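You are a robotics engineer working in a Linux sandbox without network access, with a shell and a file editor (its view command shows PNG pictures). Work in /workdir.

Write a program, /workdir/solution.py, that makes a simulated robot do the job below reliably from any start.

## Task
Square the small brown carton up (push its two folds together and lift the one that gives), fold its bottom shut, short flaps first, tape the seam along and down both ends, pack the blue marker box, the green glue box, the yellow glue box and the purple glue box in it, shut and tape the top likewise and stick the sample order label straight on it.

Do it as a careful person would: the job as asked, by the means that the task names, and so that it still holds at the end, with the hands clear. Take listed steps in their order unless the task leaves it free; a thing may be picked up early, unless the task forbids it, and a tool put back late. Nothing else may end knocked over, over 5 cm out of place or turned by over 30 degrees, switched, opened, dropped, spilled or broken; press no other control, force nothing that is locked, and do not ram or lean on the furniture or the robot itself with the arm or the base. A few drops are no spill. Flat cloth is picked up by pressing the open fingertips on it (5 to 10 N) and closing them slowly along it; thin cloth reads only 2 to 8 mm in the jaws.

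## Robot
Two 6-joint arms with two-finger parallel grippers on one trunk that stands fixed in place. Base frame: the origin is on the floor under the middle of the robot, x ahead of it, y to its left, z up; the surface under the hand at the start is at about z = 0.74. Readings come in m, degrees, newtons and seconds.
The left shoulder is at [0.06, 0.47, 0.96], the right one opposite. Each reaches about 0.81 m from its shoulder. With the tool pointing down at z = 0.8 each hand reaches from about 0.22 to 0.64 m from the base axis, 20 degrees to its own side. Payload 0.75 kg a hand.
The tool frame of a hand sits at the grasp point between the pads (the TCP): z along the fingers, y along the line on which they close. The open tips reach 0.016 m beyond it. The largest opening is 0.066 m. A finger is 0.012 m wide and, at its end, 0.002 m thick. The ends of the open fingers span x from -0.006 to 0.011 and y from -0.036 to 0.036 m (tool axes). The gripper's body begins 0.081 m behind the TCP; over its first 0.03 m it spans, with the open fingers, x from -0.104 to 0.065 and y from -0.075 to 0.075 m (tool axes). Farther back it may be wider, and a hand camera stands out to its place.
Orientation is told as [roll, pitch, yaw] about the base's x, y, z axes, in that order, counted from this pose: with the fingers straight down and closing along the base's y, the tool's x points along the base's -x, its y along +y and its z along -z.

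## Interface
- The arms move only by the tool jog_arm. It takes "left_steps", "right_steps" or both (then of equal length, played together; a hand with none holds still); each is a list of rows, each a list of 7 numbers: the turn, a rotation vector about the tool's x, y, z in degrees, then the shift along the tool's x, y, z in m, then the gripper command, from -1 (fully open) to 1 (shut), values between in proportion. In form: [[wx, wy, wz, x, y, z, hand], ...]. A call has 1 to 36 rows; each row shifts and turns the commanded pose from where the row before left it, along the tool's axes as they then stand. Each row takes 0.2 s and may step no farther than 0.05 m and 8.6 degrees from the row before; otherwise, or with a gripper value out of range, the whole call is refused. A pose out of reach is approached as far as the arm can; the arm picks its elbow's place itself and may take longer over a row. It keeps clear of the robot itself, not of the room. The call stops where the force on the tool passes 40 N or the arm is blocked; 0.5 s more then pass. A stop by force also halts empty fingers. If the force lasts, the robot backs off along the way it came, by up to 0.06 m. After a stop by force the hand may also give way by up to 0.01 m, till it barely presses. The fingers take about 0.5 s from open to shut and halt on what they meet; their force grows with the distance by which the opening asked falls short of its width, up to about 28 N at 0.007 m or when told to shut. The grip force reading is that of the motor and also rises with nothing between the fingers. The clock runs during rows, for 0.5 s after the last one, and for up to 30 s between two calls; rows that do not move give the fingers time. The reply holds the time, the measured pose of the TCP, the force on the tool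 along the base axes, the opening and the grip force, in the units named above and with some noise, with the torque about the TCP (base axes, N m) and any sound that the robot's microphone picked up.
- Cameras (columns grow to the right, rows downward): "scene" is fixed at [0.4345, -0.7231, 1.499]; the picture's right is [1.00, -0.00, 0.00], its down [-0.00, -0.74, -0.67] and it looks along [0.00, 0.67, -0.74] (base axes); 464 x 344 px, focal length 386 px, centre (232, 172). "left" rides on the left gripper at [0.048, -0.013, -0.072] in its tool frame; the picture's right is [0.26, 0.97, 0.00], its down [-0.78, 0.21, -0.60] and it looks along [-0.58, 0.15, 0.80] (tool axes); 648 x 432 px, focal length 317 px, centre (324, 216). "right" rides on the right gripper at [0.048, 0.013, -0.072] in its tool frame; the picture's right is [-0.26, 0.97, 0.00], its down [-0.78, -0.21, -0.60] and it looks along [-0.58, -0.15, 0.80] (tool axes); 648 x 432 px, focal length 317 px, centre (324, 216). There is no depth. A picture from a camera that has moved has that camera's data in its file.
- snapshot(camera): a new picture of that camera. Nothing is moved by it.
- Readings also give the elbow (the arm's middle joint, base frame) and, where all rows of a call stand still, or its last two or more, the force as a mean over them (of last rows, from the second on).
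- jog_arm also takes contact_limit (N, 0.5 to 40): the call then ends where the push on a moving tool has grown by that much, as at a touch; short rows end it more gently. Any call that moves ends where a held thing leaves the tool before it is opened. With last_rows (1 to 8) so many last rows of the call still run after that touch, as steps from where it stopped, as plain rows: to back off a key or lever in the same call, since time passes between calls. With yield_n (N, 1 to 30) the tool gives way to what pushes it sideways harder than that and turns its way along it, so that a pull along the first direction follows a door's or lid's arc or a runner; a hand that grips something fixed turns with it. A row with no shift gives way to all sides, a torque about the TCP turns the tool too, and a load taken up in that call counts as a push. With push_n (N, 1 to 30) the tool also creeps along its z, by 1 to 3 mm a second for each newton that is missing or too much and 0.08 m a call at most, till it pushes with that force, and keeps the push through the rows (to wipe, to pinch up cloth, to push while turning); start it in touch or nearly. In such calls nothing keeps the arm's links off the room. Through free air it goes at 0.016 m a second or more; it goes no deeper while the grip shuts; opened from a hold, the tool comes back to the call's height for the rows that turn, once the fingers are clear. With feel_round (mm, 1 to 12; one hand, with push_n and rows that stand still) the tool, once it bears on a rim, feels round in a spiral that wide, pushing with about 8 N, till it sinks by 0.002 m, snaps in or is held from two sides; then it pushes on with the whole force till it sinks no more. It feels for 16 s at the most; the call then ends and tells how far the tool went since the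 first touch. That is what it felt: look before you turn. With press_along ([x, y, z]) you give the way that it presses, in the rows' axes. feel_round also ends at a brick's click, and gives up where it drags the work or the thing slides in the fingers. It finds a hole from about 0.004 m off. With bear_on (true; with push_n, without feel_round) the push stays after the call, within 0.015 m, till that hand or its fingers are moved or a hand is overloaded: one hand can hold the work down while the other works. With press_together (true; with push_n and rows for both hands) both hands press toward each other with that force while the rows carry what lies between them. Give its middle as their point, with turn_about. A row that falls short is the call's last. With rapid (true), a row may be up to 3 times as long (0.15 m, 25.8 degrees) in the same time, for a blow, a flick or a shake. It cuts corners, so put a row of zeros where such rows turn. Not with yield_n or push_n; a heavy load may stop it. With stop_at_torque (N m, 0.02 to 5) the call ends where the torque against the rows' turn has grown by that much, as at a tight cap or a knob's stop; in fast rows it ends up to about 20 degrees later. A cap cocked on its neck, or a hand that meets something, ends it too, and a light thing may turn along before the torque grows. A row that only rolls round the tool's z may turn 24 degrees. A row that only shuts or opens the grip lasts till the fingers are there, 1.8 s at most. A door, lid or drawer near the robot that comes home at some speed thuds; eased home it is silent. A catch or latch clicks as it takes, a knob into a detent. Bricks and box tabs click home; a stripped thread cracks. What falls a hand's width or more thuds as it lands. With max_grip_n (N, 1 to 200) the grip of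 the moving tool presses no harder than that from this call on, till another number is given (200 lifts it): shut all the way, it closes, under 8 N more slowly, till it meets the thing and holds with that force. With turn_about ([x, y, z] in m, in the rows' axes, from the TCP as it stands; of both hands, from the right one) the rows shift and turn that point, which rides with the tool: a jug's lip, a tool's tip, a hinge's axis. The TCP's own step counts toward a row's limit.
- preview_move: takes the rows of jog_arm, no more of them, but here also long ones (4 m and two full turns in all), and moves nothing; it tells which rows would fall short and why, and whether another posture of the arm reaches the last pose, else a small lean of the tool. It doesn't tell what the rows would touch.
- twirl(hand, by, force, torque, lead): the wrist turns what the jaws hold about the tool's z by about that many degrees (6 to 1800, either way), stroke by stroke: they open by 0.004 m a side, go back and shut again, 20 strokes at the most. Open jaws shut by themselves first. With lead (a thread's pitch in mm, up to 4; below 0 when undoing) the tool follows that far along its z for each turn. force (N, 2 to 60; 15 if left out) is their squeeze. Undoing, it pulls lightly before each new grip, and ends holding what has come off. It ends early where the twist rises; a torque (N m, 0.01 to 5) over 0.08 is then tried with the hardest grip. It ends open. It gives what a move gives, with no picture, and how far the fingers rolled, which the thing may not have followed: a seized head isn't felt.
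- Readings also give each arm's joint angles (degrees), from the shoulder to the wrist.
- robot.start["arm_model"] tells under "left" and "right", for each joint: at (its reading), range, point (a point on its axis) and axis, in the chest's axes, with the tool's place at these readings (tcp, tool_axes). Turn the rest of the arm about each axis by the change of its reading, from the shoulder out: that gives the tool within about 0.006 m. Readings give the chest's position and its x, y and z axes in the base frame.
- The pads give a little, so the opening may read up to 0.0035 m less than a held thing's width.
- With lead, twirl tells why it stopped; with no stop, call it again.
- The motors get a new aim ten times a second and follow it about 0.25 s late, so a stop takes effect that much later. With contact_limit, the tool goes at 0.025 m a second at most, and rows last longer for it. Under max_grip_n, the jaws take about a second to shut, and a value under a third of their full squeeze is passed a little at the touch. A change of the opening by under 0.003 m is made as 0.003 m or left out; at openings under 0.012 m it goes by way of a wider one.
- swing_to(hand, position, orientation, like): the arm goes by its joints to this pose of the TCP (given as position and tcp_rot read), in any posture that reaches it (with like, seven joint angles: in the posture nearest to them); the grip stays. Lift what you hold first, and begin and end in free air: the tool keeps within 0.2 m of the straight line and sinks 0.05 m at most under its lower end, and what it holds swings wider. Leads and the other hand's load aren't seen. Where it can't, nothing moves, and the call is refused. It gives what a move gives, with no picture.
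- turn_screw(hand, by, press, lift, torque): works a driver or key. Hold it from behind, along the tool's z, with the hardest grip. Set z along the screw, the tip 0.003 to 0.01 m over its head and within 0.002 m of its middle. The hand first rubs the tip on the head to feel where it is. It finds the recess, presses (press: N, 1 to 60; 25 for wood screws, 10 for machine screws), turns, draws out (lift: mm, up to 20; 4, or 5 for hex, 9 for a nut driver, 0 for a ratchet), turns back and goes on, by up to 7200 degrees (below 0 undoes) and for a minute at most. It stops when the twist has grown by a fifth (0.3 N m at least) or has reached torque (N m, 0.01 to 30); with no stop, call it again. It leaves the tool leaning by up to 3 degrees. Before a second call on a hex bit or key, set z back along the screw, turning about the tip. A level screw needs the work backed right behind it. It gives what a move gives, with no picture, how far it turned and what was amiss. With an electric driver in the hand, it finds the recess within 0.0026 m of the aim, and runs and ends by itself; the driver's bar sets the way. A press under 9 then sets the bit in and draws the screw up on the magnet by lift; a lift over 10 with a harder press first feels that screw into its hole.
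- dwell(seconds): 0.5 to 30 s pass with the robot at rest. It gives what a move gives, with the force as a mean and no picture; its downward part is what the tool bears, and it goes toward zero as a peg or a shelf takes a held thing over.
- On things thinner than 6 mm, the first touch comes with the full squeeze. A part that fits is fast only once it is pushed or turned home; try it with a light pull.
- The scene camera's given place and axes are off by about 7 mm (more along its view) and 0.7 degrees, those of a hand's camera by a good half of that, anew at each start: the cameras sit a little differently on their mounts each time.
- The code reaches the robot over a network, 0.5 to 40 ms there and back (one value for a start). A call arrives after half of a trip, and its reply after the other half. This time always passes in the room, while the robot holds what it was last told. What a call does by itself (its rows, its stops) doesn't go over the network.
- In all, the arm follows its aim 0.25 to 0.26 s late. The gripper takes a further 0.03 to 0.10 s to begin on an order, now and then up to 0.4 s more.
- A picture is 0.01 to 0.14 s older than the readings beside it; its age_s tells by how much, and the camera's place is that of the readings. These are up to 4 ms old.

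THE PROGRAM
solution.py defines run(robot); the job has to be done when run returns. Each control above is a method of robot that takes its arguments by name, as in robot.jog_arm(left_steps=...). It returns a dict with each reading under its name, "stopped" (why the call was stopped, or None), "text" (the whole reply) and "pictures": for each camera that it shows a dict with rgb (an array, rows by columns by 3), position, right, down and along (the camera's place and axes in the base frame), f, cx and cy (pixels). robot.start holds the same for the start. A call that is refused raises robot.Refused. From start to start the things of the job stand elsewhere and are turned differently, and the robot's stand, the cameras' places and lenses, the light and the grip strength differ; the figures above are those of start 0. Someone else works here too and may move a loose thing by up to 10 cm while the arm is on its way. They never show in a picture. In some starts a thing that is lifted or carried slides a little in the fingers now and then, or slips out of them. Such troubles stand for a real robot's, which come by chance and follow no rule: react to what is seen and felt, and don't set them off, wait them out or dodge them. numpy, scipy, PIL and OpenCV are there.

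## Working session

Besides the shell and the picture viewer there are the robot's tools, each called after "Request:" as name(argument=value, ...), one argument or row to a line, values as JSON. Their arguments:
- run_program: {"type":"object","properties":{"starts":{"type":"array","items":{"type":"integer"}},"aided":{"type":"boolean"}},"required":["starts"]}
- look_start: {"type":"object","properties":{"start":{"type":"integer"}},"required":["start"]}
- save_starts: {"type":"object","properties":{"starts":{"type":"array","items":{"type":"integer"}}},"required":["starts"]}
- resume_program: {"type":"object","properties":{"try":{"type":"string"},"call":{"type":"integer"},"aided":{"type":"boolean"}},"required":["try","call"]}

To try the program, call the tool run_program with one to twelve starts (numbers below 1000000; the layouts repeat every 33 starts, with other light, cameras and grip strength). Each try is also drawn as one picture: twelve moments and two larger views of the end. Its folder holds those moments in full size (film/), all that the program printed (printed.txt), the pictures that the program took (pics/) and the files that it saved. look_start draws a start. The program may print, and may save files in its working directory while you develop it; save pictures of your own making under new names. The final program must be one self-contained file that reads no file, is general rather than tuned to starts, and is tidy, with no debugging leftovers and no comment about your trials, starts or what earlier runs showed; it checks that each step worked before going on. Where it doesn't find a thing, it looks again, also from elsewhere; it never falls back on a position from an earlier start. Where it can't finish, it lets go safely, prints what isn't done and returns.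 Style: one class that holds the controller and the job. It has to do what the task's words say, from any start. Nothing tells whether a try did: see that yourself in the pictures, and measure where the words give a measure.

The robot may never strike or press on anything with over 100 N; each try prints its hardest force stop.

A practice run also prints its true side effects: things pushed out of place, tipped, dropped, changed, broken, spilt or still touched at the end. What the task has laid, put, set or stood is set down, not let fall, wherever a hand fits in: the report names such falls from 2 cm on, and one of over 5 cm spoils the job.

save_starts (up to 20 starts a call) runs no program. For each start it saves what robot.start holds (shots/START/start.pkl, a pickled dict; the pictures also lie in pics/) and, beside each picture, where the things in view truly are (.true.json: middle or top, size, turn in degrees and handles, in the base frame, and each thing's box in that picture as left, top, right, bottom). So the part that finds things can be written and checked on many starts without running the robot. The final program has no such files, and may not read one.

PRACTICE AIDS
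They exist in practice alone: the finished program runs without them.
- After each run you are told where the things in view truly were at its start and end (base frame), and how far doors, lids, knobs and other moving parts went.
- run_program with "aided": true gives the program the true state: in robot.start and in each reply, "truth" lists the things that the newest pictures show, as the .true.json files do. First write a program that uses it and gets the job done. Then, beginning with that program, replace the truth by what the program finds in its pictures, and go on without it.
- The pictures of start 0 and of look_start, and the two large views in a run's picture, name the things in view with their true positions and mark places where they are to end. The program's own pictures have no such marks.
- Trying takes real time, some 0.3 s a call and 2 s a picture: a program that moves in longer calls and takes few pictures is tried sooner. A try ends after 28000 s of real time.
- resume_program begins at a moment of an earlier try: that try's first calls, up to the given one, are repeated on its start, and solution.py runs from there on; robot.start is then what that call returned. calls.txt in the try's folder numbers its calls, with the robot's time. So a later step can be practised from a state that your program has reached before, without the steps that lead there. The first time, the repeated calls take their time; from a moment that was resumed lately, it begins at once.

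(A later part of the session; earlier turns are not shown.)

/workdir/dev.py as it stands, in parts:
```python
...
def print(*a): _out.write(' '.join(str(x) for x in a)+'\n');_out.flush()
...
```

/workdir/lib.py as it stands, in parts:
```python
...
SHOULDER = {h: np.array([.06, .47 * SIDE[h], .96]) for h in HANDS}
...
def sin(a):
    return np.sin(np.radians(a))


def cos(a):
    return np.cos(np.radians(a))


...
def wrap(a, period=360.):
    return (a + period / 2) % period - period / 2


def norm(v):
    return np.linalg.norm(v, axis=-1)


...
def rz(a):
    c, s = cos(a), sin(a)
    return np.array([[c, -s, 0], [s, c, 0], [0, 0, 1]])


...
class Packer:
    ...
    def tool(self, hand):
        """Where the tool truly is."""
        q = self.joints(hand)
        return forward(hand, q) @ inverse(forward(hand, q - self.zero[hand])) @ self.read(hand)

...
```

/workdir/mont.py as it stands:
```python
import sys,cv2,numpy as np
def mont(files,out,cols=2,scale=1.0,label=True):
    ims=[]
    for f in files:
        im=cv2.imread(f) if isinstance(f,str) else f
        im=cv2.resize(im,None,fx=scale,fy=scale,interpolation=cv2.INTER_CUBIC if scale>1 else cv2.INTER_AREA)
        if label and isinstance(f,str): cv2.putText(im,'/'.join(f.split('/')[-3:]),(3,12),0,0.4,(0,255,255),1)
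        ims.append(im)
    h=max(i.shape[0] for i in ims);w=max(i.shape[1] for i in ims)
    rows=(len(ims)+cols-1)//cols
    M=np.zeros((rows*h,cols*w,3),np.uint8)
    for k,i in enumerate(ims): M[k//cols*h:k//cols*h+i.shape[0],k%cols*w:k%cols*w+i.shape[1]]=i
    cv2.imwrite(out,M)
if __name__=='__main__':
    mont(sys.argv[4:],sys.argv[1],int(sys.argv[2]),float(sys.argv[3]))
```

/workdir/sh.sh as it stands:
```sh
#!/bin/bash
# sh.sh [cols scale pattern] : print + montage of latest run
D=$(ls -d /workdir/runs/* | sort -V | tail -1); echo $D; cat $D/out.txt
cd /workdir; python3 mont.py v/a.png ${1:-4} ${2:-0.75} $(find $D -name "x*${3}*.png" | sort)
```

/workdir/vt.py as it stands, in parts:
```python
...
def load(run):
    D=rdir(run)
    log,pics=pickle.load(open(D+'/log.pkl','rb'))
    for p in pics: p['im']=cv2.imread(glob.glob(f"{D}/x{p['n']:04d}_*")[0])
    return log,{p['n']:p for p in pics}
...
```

```bash
cd /workdir; ./sh.sh 5 0.45 left | cut -c1-130
```

```text
/workdir/runs/060_start26
(78,45,49,-64,101,10)
[178] above L(448,68,994) e(0,1,0) F(0,1,2) g66| R(339,-9,1025) e(0,-1,0) F(-1,0,-3) g0| B(347,-65,876) y-26 t90 BB90 FB91 LB105 L
    (15,-45,64) -118.0 39 [0.961, 1.026]
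[181] touch L(448,68,993) e(0,1,-1) F(0,1,1) g66| R(340,-10,998) e(1,-1,2) F(1,0,2) g0| B(347,-65,876) y-26 t90 BB90 FB91 LB105 LW
    (16,-45,37) -118.0 39 [0.932, 0.999]
[184] half L(448,68,993) e(0,0,-1) F(-1,1,1) g66| R(326,-3,966) e(0,-1,-2) F(1,9,-1) g0| B(347,-65,876) y-26 t90 BB90 FB91 LB105 L
    (7,-45,18) -117.0 18 [0.928, 0.967]
[187] low L(447,68,992) e(-1,0,-2) F(-1,1,0) g66| R(326,-3,954) e(3,-2,8) F(3,8,6) g0| B(347,-64,876) y-25 t90 BB90 FB91 LB105 LW8
    (6,-44,12) -117.0 1 [0.928, 0.954]
[191] pressed L(403,-26,945) e(-1,-3,9) F(4,-4,16) g30| R(326,-3,954) e(4,-2,8) F(3,7,4) g0| B(347,-64,876) y-25 t90 BB90 FB91 LB1
    (6,-44,12) -117.0 1 [0.928, 0.955]
[194] open L(403,-26,945) e(-1,-3,9) F(4,-4,17) g30| R(325,-3,953) e(3,-2,7) F(0,-3,-1) g8| B(347,-64,876) y-25 t90 BB90 FB91 LB10
    (5,-45,10) -117.0 1 [0.928, 0.95]
[197] back L(403,-26,945) e(-1,-3,9) F(4,-2,17) g30| R(301,10,952) e(1,0,2) F(-2,-9,-1) g8| B(347,-64,876) y-25 t90 BB90 FB91 LB10
    (2,-44,2) -117.0 1 [0.928, 0.932]
[200] away L(403,-26,945) e(-1,-3,9) F(4,-2,17) g30| R(239,-71,1008) e(1,-1,-2) F(1,7,0) g8| B(347,-64,876) y-25 t90 BB90 FB91 LW8
    (2,-44,2) -117.0 1 [0.928, 0.932]
[203] rub L(346,5,945) e(1,-1,10) F(5,-4,9) g30| R(239,-72,1008) e(0,-1,-3) F(1,6,0) g8| B(347,-64,876) y-25 t90 BB90 FB91 LB105 L
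    (2,-44,1) -117.0 1 [0.928, 0.93]
[206] end L(390,95,991) e(0,-1,-3) F(1,0,-3) g30| R(238,-72,1008) e(0,-1,-2) F(0,5,-1) g8| B(349,-61,876) y-25 t90 BB90 BT2 FB91 L
    (1,-40,1) -117.0 1 [0.928, 0.93]
```

View /workdir/v/a.png

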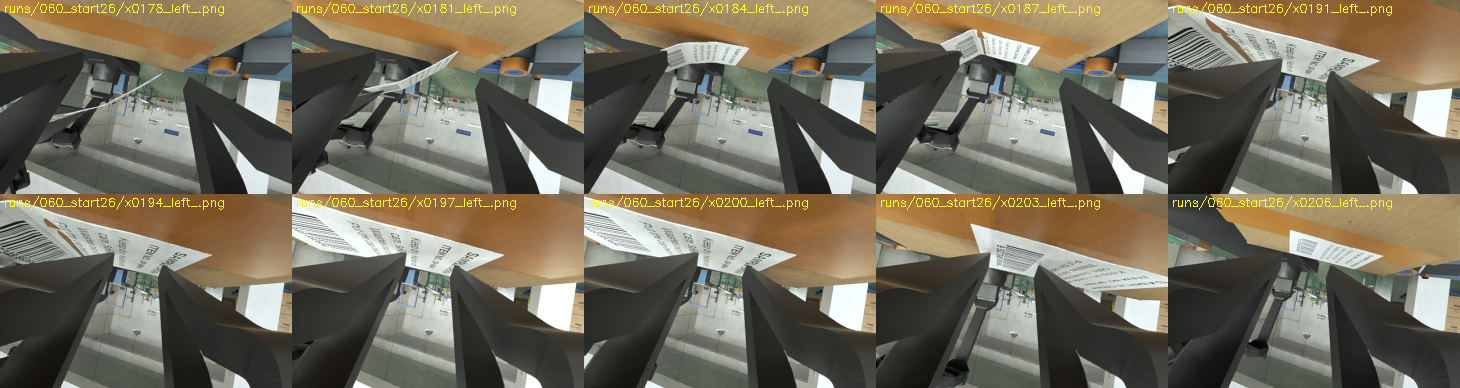

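```bash
cd /workdir
python3 mk.py lib; cat > an9.py <<'EOF'
from lib import *
import json,glob
for s in range(33):
    T={}
    for f in glob.glob(f'shots/{s}/pics/*.true.json'):
        for t in json.load(open(f))['things']: T[t['name']]=t
    o=f'{s:2d} '
    c=T.get('small brown carton')
    if c: o+=f"C({c['centre'][0]:.2f},{c['centre'][1]:5.2f},{c['yaw']:4.0f}) "
    else: o+=' '*19
    for n in('blue marker box','green glue box','yellow glue box','purple glue box'):
        if n not in T: o+=' '*21;continue
        t=T[n];p=np.array(t['centre']);d=rz(t['yaw'])@X;need=None
        for tl in range(0,70,5):
            if any(norm(p+s_*d*.2*sin(tl)+Z*(.2*cos(tl)+.04)-SHOULDER[LEFT])<.597 for s_ in(1,-1)): need=tl;break
        o+=f"{n[0]}({p[0]:.2f},{p[1]:.2f},{wrap(t['yaw'],180):3.0f}){str(need):>4} "
    for n in('sample order label','blue tape gun'):
        if n in T: t=T[n];o+=f"{n[7]}({t['centre'][0]:.2f},{t['centre'][1]:.2f},{t['yaw']:4.0f}) "
    print(o)
EOF
python3 an9.py
```

```text
 0 C(0.32,-0.04, -93) b(0.56,0.23, 36)   0 g(0.30,0.33, 77)   0 y(0.40,0.19,-17)   0 p(0.44,0.33, -5)   0 o(0.51,-0.39, -82) 
 1 C(0.38,-0.06, -62) b(0.48,0.23,  1)   0 g(0.53,0.13, -4)   0 y(0.32,0.14, 34)   0 p(0.27,0.33,-35)   0 o(0.52,-0.43, -94) 
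 2 C(0.33, 0.07, -77) b(0.55,0.36,-89)   0 g(0.43,0.45,-89)   0 y(0.38,0.30, -9)   0 p(0.31,0.49, -6)   0 o(0.38,-0.29, -98) 
 3 C(0.33,-0.04, -75) b(0.47,0.41, 49)   0 g(0.58,0.00, 27)None y(0.27,0.21, 21)   0 p(0.28,0.36, 49)   0 o(0.48,-0.38, -81) 
 4                    b(0.54,0.17, 76)   0 g(0.38,0.21,-44)   0 y(0.25,0.18, 62)   0 p(0.36,0.35, 30)   0 o(0.41,-0.39, -80) 
 5                    b(0.62,0.38,-80)   0 g(0.55,0.03,-62)  25 y(0.32,0.30, 77)   0 p(0.27,0.46, 16)   0 o(0.39,-0.28, -86) 
 6 C(0.31,-0.01, -79) b(0.54,0.17,-84)   0 g(0.48,0.43, 70)   0 y(0.33,0.20,-54)   0 p(0.31,0.34,-74)   0 o(0.44,-0.35, -83) 
 7 C(0.38, 0.12, -90) b(0.52,0.30,-13)   0 g(0.53,0.50, -8)   0 y(0.35,0.32,-32)   0 p(0.38,0.45, 72)   0 o(0.47,-0.26, -90) 
 8 C(0.48, 0.07, -90) b(0.57,0.28, -1)   0 g(0.54,0.40, 59)   0 y(0.34,0.27,-48)   0 p(0.35,0.45, 67)   0 o(0.57,-0.31, -90) 
 9 C(0.38, 0.07, -90) b(0.52,0.25, 11)   0 g(0.56,0.35,  7)   0 y(0.23,0.34, 79)   0 p(0.38,0.40,  3)   0 o(0.47,-0.31, -90) 
10 C(0.51,-0.01, -90) b(0.58,0.21, 23)   0 g(0.38,0.30,-11)   0 y(0.36,0.18, 53)   0 p(0.32,-0.04,-84)   0 o(0.48,-0.38,-103) 
11 C(0.45, 0.02, -76) b(0.48,0.22, 28)   0 g(0.40,0.38, 55)   0 y(0.31,0.23,-27)   0 p(0.58,0.46,-32)   0 o(0.52,-0.33, -96) 
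12 C(0.48, 0.03, -90) b(0.48,0.42, 32)   0 g(0.66,0.23,-87)  50 y(0.47,0.23, 70)   0 p(0.33,0.34,-61)   0 o(0.57,-0.36, -90) 
13 C(0.48, 0.07, -90) b(0.53,0.26,-21)   0 g(0.65,0.40, 89)   0 y(0.41,0.48,-47)   0 p(0.54,0.45,-77)   0 o(0.57,-0.31, -90) 
14 C(0.34,-0.06, -99) b(0.54,0.09, 76)  20 g(0.32,0.30,-16)   0 y(0.31,0.15,-23)   0 p(0.53,0.34,-82)   0 o(0.50,-0.38, -84) 
15 C(0.41, 0.04, -75) b(0.64,0.13,-18)  25 g(0.69,0.39, 13)  15 y(0.39,0.25,-76)   0 p(0.49,0.46,-69)   0 o(0.63,-0.34, -66) 
16 C(0.39, 0.01, -86) b(0.51,0.25, 17)   0 g(0.46,0.40,-76)   0 y(0.35,0.19,  1)   0 p(0.25,0.35, 68)   0 o(0.45,-0.39, -77) 
17 C(0.48, 0.03, -90) b(0.67,0.21,-71)  35 g(0.52,0.35,-73)   0 y(0.65,0.37, 76)   0 p(0.39,0.36,-45)   0 o(0.57,-0.36, -90) 
18 C(0.46,-0.09,-108) b(0.49,0.14,-14)   0 g(0.50,0.26,  5)   0 y(0.33,0.15, 62)   0 p(0.33,0.30, 59)   0 o(0.59,-0.38,-125) 
19 C(0.50, 0.06, -90) b(0.60,0.36,-74)   0 g(0.49,0.50, 82)   0 y(0.52,0.24,  3)   0 p(0.46,0.32,  6)   0 o(0.69,-0.28, -75) 
20 C(0.38, 0.11, -89) b(0.53,0.31,-22)   0 g(0.51,0.43,-23)   0 y(0.48,0.54,-37)   0 p(0.29,0.34, 33)   0 o(0.36,-0.25, -93) 
21 C(0.38,-0.03, -90) b(0.55,0.14, 23)   0 g(0.47,0.36,-11)   0 y(0.29,0.21,-56)   0 p(0.28,0.33,-12)   0 o(0.47,-0.41, -90) 
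22 C(0.38, 0.12, -90) b(0.54,0.32, 88)   0 g(0.47,0.52,-72)   0 y(0.44,0.33,-37)   0 p(0.24,0.46,-61)   0 o(0.47,-0.26, -90) 
23 C(0.47,-0.03,-102) b(0.49,0.22,-41)   0 g(0.49,0.46, 14)   0 y(0.32,0.19, 57)   0 p(0.35,0.38, 86)   0 o(0.62,-0.34,-103) 
24 C(0.36,-0.01, -78) b(0.41,0.41, 31)   0 g(0.60,0.20,-88)  10 y(0.34,0.20, 84)   0 p(0.24,0.26, 62)   0 o(0.51,-0.34, -79) 
25 C(0.33,-0.02, -84) b(0.56,0.13, -2)   5 g(0.57,0.33, 41)   0 y(0.42,0.23,-90)   0 p(0.37,0.36,-50)   0 o(0.54,-0.38,-114) 
26 C(0.48,-0.05, -84) b(0.68,0.21,-24)  25 g(0.72,0.33, 36)  40 y(0.54,0.17, 86)   0 p(0.56,0.35, -4)   0 o(0.64,-0.39, -79) 
27                    b(0.43,0.39,-24)   0 g(0.55,0.19, 57)   0 y(0.44,0.17,-69)   0 p(0.27,0.22,  3)   0 o(0.49,-0.40, -92) 
28 C(0.35, 0.03, -85) b(0.60,0.27, 49)   0 g(0.58,0.12, 89)  20 y(0.41,0.27, 19)   0 p(0.48,0.43, 58)   0 o(0.37,-0.33,-104) 
29 C(0.33, 0.06, -96) b(0.45,0.27, -3)   0 g(0.48,0.41,-78)   0 y(0.25,0.27, 74)   0 p(0.36,0.40, 13)   0 o(0.51,-0.29, -80) 
30 C(0.43, 0.03, -90) b(0.51,0.43, 20)   0 g(0.30,0.27, 68)   0 y(0.44,0.22,-54)   0 p(0.32,0.39,-31)   0 o(0.53,-0.36, -90) 
31 C(0.38, 0.03, -90) b(0.55,0.20,  2)   0 g(0.54,0.28,  7)   0 y(0.31,0.23,  0)   0 p(0.42,0.35, 71)   0 o(0.47,-0.36, -90) 
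32 C(0.47, 0.05,-123) b(0.56,0.26, -4)   0 g(0.54,0.35, 33)   0 y(0.32,0.27,-43)   0 p(0.41,0.47, 44)   0 o(0.56,-0.29, -91) 
```

```bash
cd /workdir; ls
```

```text
an1.py
an2.py
an3.py
an4.py
an5.py
an6.py
an7.py
an8.py
an9.py
b.sh
ba.py
crop.py
ctl0.py
dev.py
dry.py
ex
go.sh
kin.py
lib.py
lst.py
mk.py
mont.py
o.sh
pics
runs
sh.sh
shots
solution.py
src
start0
top.py
v
vt.py
```

```bash
cd /workdir; cat src/00_head.py src/05_math.py src/10_motion.py
```

```text
"""Square up a carton, tape its bottom, pack four boxes, tape its top and label it."""
import cv2
import numpy as np
import scipy.sparse as sparse
from scipy.optimize import least_squares
from scipy.spatial.transform import Rotation

X, Y, Z = np.eye(3)
HANDS = LEFT, RIGHT = 'left', 'right'
SIDE = {LEFT: 1., RIGHT: -1.}
TABLE = .74

# The arms. Angles are in degrees, lengths in metres.
SHOULDER = {h: np.array([.06, .47 * SIDE[h], .96]) for h in HANDS}
JOINT_SIGN = {LEFT: np.array([-1., 1, 1, -1, 1, -1]), RIGHT: np.ones(6)}
JOINT_MIN = np.array([-175., -104, 2, -175, -105, -175])
JOINT_MAX = np.array([175., 70, 178, 175, 126, 175])
UPPER_ARM, FOREARM, HAND_LENGTH = np.array([.0595, 0, .3]), .3, .2
TOOL_DOWN = np.diag([-1., 1, -1])
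FRICTION = np.array([.19, .98, .40, .16, .20, .20])
SAG = np.array([0, .27, .10, .45, .30, 0])
OPEN, TIP = .066, .016
GIVE = np.array([.29, .15, .13, .7, .45, 3.6])


class Trouble(Exception):
    """A step did not work."""


def sin(a):
    return np.sin(np.radians(a))


def cos(a):
    return np.cos(np.radians(a))


def atan(y, x):
    return np.degrees(np.arctan2(y, x))


def wrap(a, period=360.):
    return (a + period / 2) % period - period / 2


def norm(v):
    return np.linalg.norm(v, axis=-1)


def unit(v):
    v = np.asarray(v, float)
    return v / norm(v)[..., None]


def rx(a):
    c, s = cos(a), sin(a)
    return np.array([[1, 0, 0], [0, c, -s], [0, s, c]])


def ry(a):
    c, s = cos(a), sin(a)
    return np.array([[c, 0, s], [0, 1, 0], [-s, 0, c]])


def rz(a):
    c, s = cos(a), sin(a)
    return np.array([[c, -s, 0], [s, c, 0], [0, 0, 1]])


def rot(vector):
    return Rotation.from_rotvec(vector, degrees=True).as_matrix()


def rotvec(R):
    return Rotation.from_matrix(R).as_rotvec(degrees=True)


def frame(z, x):
    """The axes whose z is given and whose x is as near as can be to the given one."""
    z = unit(z)
    x = unit(np.asarray(x, float) - z * np.dot(x, z))
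    return np.column_stack([x, np.cross(z, x), z])


def pose(p=(0, 0, 0), R=np.eye(3)):
    T = np.eye(4)
    T[:3, :3], T[:3, 3] = R, p
    return T


def inverse(T):
    return pose(-T[:3, :3].T @ T[:3, 3], T[:3, :3].T)


def carry(T, points):
    return np.asarray(points, float) @ T[:3, :3].T + T[:3, 3]


def shifted(T, step):
    return pose(T[:3, 3] + step, T[:3, :3])


def turned(T, vector, about):
    R = rot(vector)
    return pose(about - R @ about, R) @ T


def blend(A, B, t):
    return pose(A[:3, 3] + t * (B[:3, 3] - A[:3, 3]), A[:3, :3] @ rot(t * rotvec(A[:3, :3].T @ B[:3, :3])))


def apart(A, B):
    return norm(A[:3, 3] - B[:3, 3]), norm(rotvec(A[:3, :3].T @ B[:3, :3]))


def chain(hand, q):
    """The tool's pose, the joints' axes and a point on each of them."""
    q = q * JOINT_SIGN[hand]
    waist = rz(q[0])
    upper = waist @ ry(q[1])
    fore = upper @ ry(q[2])
    rolled = fore @ rz(q[3])
    tool = rolled @ ry(q[4]) @ rz(q[5])
    shoulder = SHOULDER[hand]
    elbow = shoulder + upper @ UPPER_ARM
    wrist = elbow + fore[:, 2] * FOREARM
    axes = np.array([Z, waist[:, 1], waist[:, 1], fore[:, 2], rolled[:, 1], tool[:, 2]]) * JOINT_SIGN[hand][:, None]
    return pose(wrist + tool[:, 2] * HAND_LENGTH, tool), axes, np.array([shoulder] * 2 + [elbow] + [wrist] * 3)


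def forward(hand, q):
    return chain(hand, q)[0]


def postures(hand, T, margin=0.):
    """All joint angles, with the elbow up, that put the tool at T."""
    wrist = T[:3, 3] - T[:3, 2] * HAND_LENGTH - SHOULDER[hand]
    upper, offset = norm(UPPER_ARM), atan(UPPER_ARM[0], UPPER_ARM[2])
    c = (wrist @ wrist - upper ** 2 - FOREARM ** 2) / (2 * upper * FOREARM)
    if abs(c) > cos(2 * margin):
        return []
    bend = np.degrees(np.arccos(c))
    q1, q3 = atan(wrist[1], wrist[0]), bend + offset
    q2 = atan(norm(wrist[:2]), wrist[2]) - atan(FOREARM * sin(bend), upper + FOREARM * c) - offset
    M = (rz(q1) @ ry(q2 + q3)).T @ T[:3, :3]
    q5 = np.degrees(np.arccos(np.clip(M[2, 2], -1, 1)))
    both = [np.array([q1, q2, q3, atan(s * M[1, 2], s * M[0, 2]), s * q5, atan(s * M[2, 1], -s * M[2, 0])])
            * JOINT_SIGN[hand] for s in (1, -1)]
    return [q for q in both if np.all(q >= JOINT_MIN + margin) and np.all(q <= JOINT_MAX - margin)]


def nearest_posture(hand, T, q, margin=0.):
    return min(postures(hand, T, margin), key=lambda p: np.abs(p - q).sum(), default=None)


class Packer:
    """The controller and the job."""

    def __init__(self, robot):
        self.robot = robot
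        self.reply = robot.start
        self.zero = {h: np.zeros(6) for h in HANDS}
        self.aim = {h: self.read(h) for h in HANDS}
        self.goal = {h: self.joints(h) for h in HANDS}
        self.lead = {h: np.zeros(6) for h in HANDS}
        self.trim = {h: np.zeros(6) for h in HANDS}
        self.gap = {h: OPEN for h in HANDS}
        self.load = {h: (0., np.zeros(3)) for h in HANDS}
        self.push = {h: np.zeros(3) for h in HANDS}
        self.point = {h: TIP * Z for h in HANDS}

    # ---- Readings and motion

    def call(self, name, **arguments):
        reply = getattr(self.robot, name)(**arguments)
        if 'left_position' in reply:
            self.reply = reply
        return reply

    def read(self, hand):
        R = Rotation.from_euler('xyz', self.reply[hand + '_tcp_rot'], degrees=True).as_matrix() @ TOOL_DOWN
        return pose(self.reply[hand + '_position'], R)

    def joints(self, hand):
        return np.delete(self.reply[hand + '_joint angles'], 2) + self.zero[hand]

    def tool(self, hand):
        """Where the tool truly is."""
        q = self.joints(hand)
        return forward(hand, q) @ inverse(forward(hand, q - self.zero[hand])) @ self.read(hand)

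    def target(self, hand):
        return forward(hand, self.goal[hand])

    def force(self, hand):
        return np.array(self.reply[hand + '_ft_force'])

    def opening(self, hand):
        return self.reply[hand + '_finger_gap']

    def command(self, hand):
        """The pose to ask for so that the arm gets to its goal despite friction, sag and its zero errors."""
        T, axes, origins = chain(hand, self.goal[hand])
        mass, centre = self.load[hand]
        own, held, pushing = (np.sum(axes * np.cross(point - origins, force), axis=1) for point, force in (
            (origins[3] + .08 * T[:3, 2], 9.81 * Z), (carry(T, centre), 9.81 * mass * Z),
            (carry(T, self.point[hand]), self.push[hand])))
        q = self.goal[hand] - self.zero[hand] + FRICTION * self.lead[hand] + self.trim[hand]
        return forward(hand, np.clip(q + SAG * own + GIVE * (held + pushing), JOINT_MIN + .1, JOINT_MAX - .1))

    def play(self, paths, hold=1, gaps=None, pushes=None, **options):
        """Follow lists of joint angles, one for each row. Returns why the robot stopped, or None."""
        count = max(len(p) for p in paths.values()) + hold
        gaps = {h: (self.gap[h], (gaps or {}).get(h, self.gap[h])) for h in paths}
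        pushes = {h: (self.push[h], (pushes or {}).get(h, self.push[h])) for h in paths}
        for first in range(0, count, 36):
            steps = {}
            for hand, path in paths.items():
                rows = steps[hand + '_steps'] = []
                for k in range(first, min(first + 36, count)):
                    q = path[min(k, len(path) - 1)]
                    step, self.goal[hand] = q - self.goal[hand], q
                    share = min(1, (k + 1) / len(path))
                    self.gap[hand], self.push[hand] = (a + share * (b - a) for a, b in (gaps[hand], pushes[hand]))
                    self.lead[hand] = np.clip(self.lead[hand] + step / .06, -1, 1)
                    self.trim[hand] = self.trim[hand] * np.exp(-np.abs(step).max() / 15)
                    aim = self.command(hand)
                    far, turn = apart(self.aim[hand], aim)
                    aim = blend(self.aim[hand], aim, 1 / max(1, far / .0495, turn / 8.5))
                    row, self.aim[hand] = inverse(self.aim[hand]) @ aim, aim
                    rows.append([*rotvec(row[:3, :3]).tolist(), *row[:3, 3].tolist(), 1 - 2 * self.gap[hand] / OPEN])
            stopped = self.call('jog_arm', **steps, **options)['stopped']
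            if stopped:
                for hand in paths:
                    self.adopt(hand)
                return stopped
        return None

    def adopt(self, hand):
        self.goal[hand], self.lead[hand], self.trim[hand] = self.joints(hand), np.zeros(6), np.zeros(6)
        self.push[hand] = np.zeros(3)
        self.aim[hand] = self.command(hand)

    def move(self, ways, speed=.12, turn=30., **options):
        """Take the tools along straight lines through their poses, in step with each other."""
        ways = {h: [self.target(h)] + (way if isinstance(way, list) else [way]) for h, way in ways.items()}
        paths = {h: [self.goal[h]] for h in ways}
        for leg in range(1, max(len(way) for way in ways.values())):
            ends = {h: (way[min(leg - 1, len(way) - 1)], way[min(leg, len(way) - 1)]) for h, way in ways.items()}
            seconds = max(max(far / speed, angle / turn) for far, angle in (apart(*e) for e in ends.values()))
            rows = max(1, int(np.ceil(seconds / .2 - 1e-6)))
            for hand, path in paths.items():
                for k in range(1, rows + 1):
                    q = nearest_posture(hand, blend(*ends[hand], k / rows), path[-1])
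                    if q is None or np.abs(q - path[-1]).max() > 40:
                        raise Trouble(f'the {hand} arm cannot follow its way')
                    path.append(q)
        return self.play({h: path[1:] for h, path in paths.items()}, **options)

    def sweep(self, ways, **options):
        """Take the arms through lists of joint angles."""
        paths = {}
        for hand, way in ways.items():
            paths[hand], start = [], self.goal[hand]
            for end in way:
                marks = [forward(hand, q) for q in np.linspace(start, end, 9)]
                far, angle = np.max([apart(a, b) for a, b in zip(marks, marks[1:])], axis=0) * 8
                rows = int(max(far / .04, angle / 7.5, np.abs(end - start).max() / 9)) + 1
                paths[hand] += list(np.linspace(start, end, rows + 1)[1:])
                start = end
        return self.play(paths, **options)

    def settle(self, hands, tolerance=.0015, tries=3):
        """In free air, take out what is left between the goal and the arm."""
        for _ in range(tries):
            off = [h for h in hands if apart(self.tool(h), self.target(h))[0] > tolerance]
            if not off:
                return
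            for hand in off:
                q = nearest_posture(hand, self.tool(hand), self.goal[hand])
                error = self.goal[hand] - (self.joints(hand) if q is None or abs(q[4]) < 15 else q)
                wrong = np.abs(error) > tolerance * np.array([45, 45, 60, 100, 100, 200])
                behind = np.sign(error) == np.sign(self.lead[hand])
                self.trim[hand] = self.trim[hand] + wrong * error * np.where(behind, 1, .5)
                self.lead[hand] = np.where(wrong, np.sign(error), self.lead[hand])
            self.play({h: [self.goal[h]] for h in off})

    def anchor(self, hand):
        """In free air, make the robot's commanded pose known again."""
        aim = self.command(hand)
        angles = Rotation.from_matrix(aim[:3, :3] @ TOOL_DOWN).as_euler('xyz', degrees=True)
        like = np.insert(self.goal[hand] - self.zero[hand], 2, 0)
        self.call('swing_to', hand=hand, position=aim[:3, 3].tolist(), orientation=angles.tolist(), like=like.tolist())
        self.aim[hand] = aim

    def grip(self, gaps, rows=4, **options):
        self.gap.update(gaps)
        return self.play({h: [self.goal[h]] for h in gaps}, hold=rows, **options)
```

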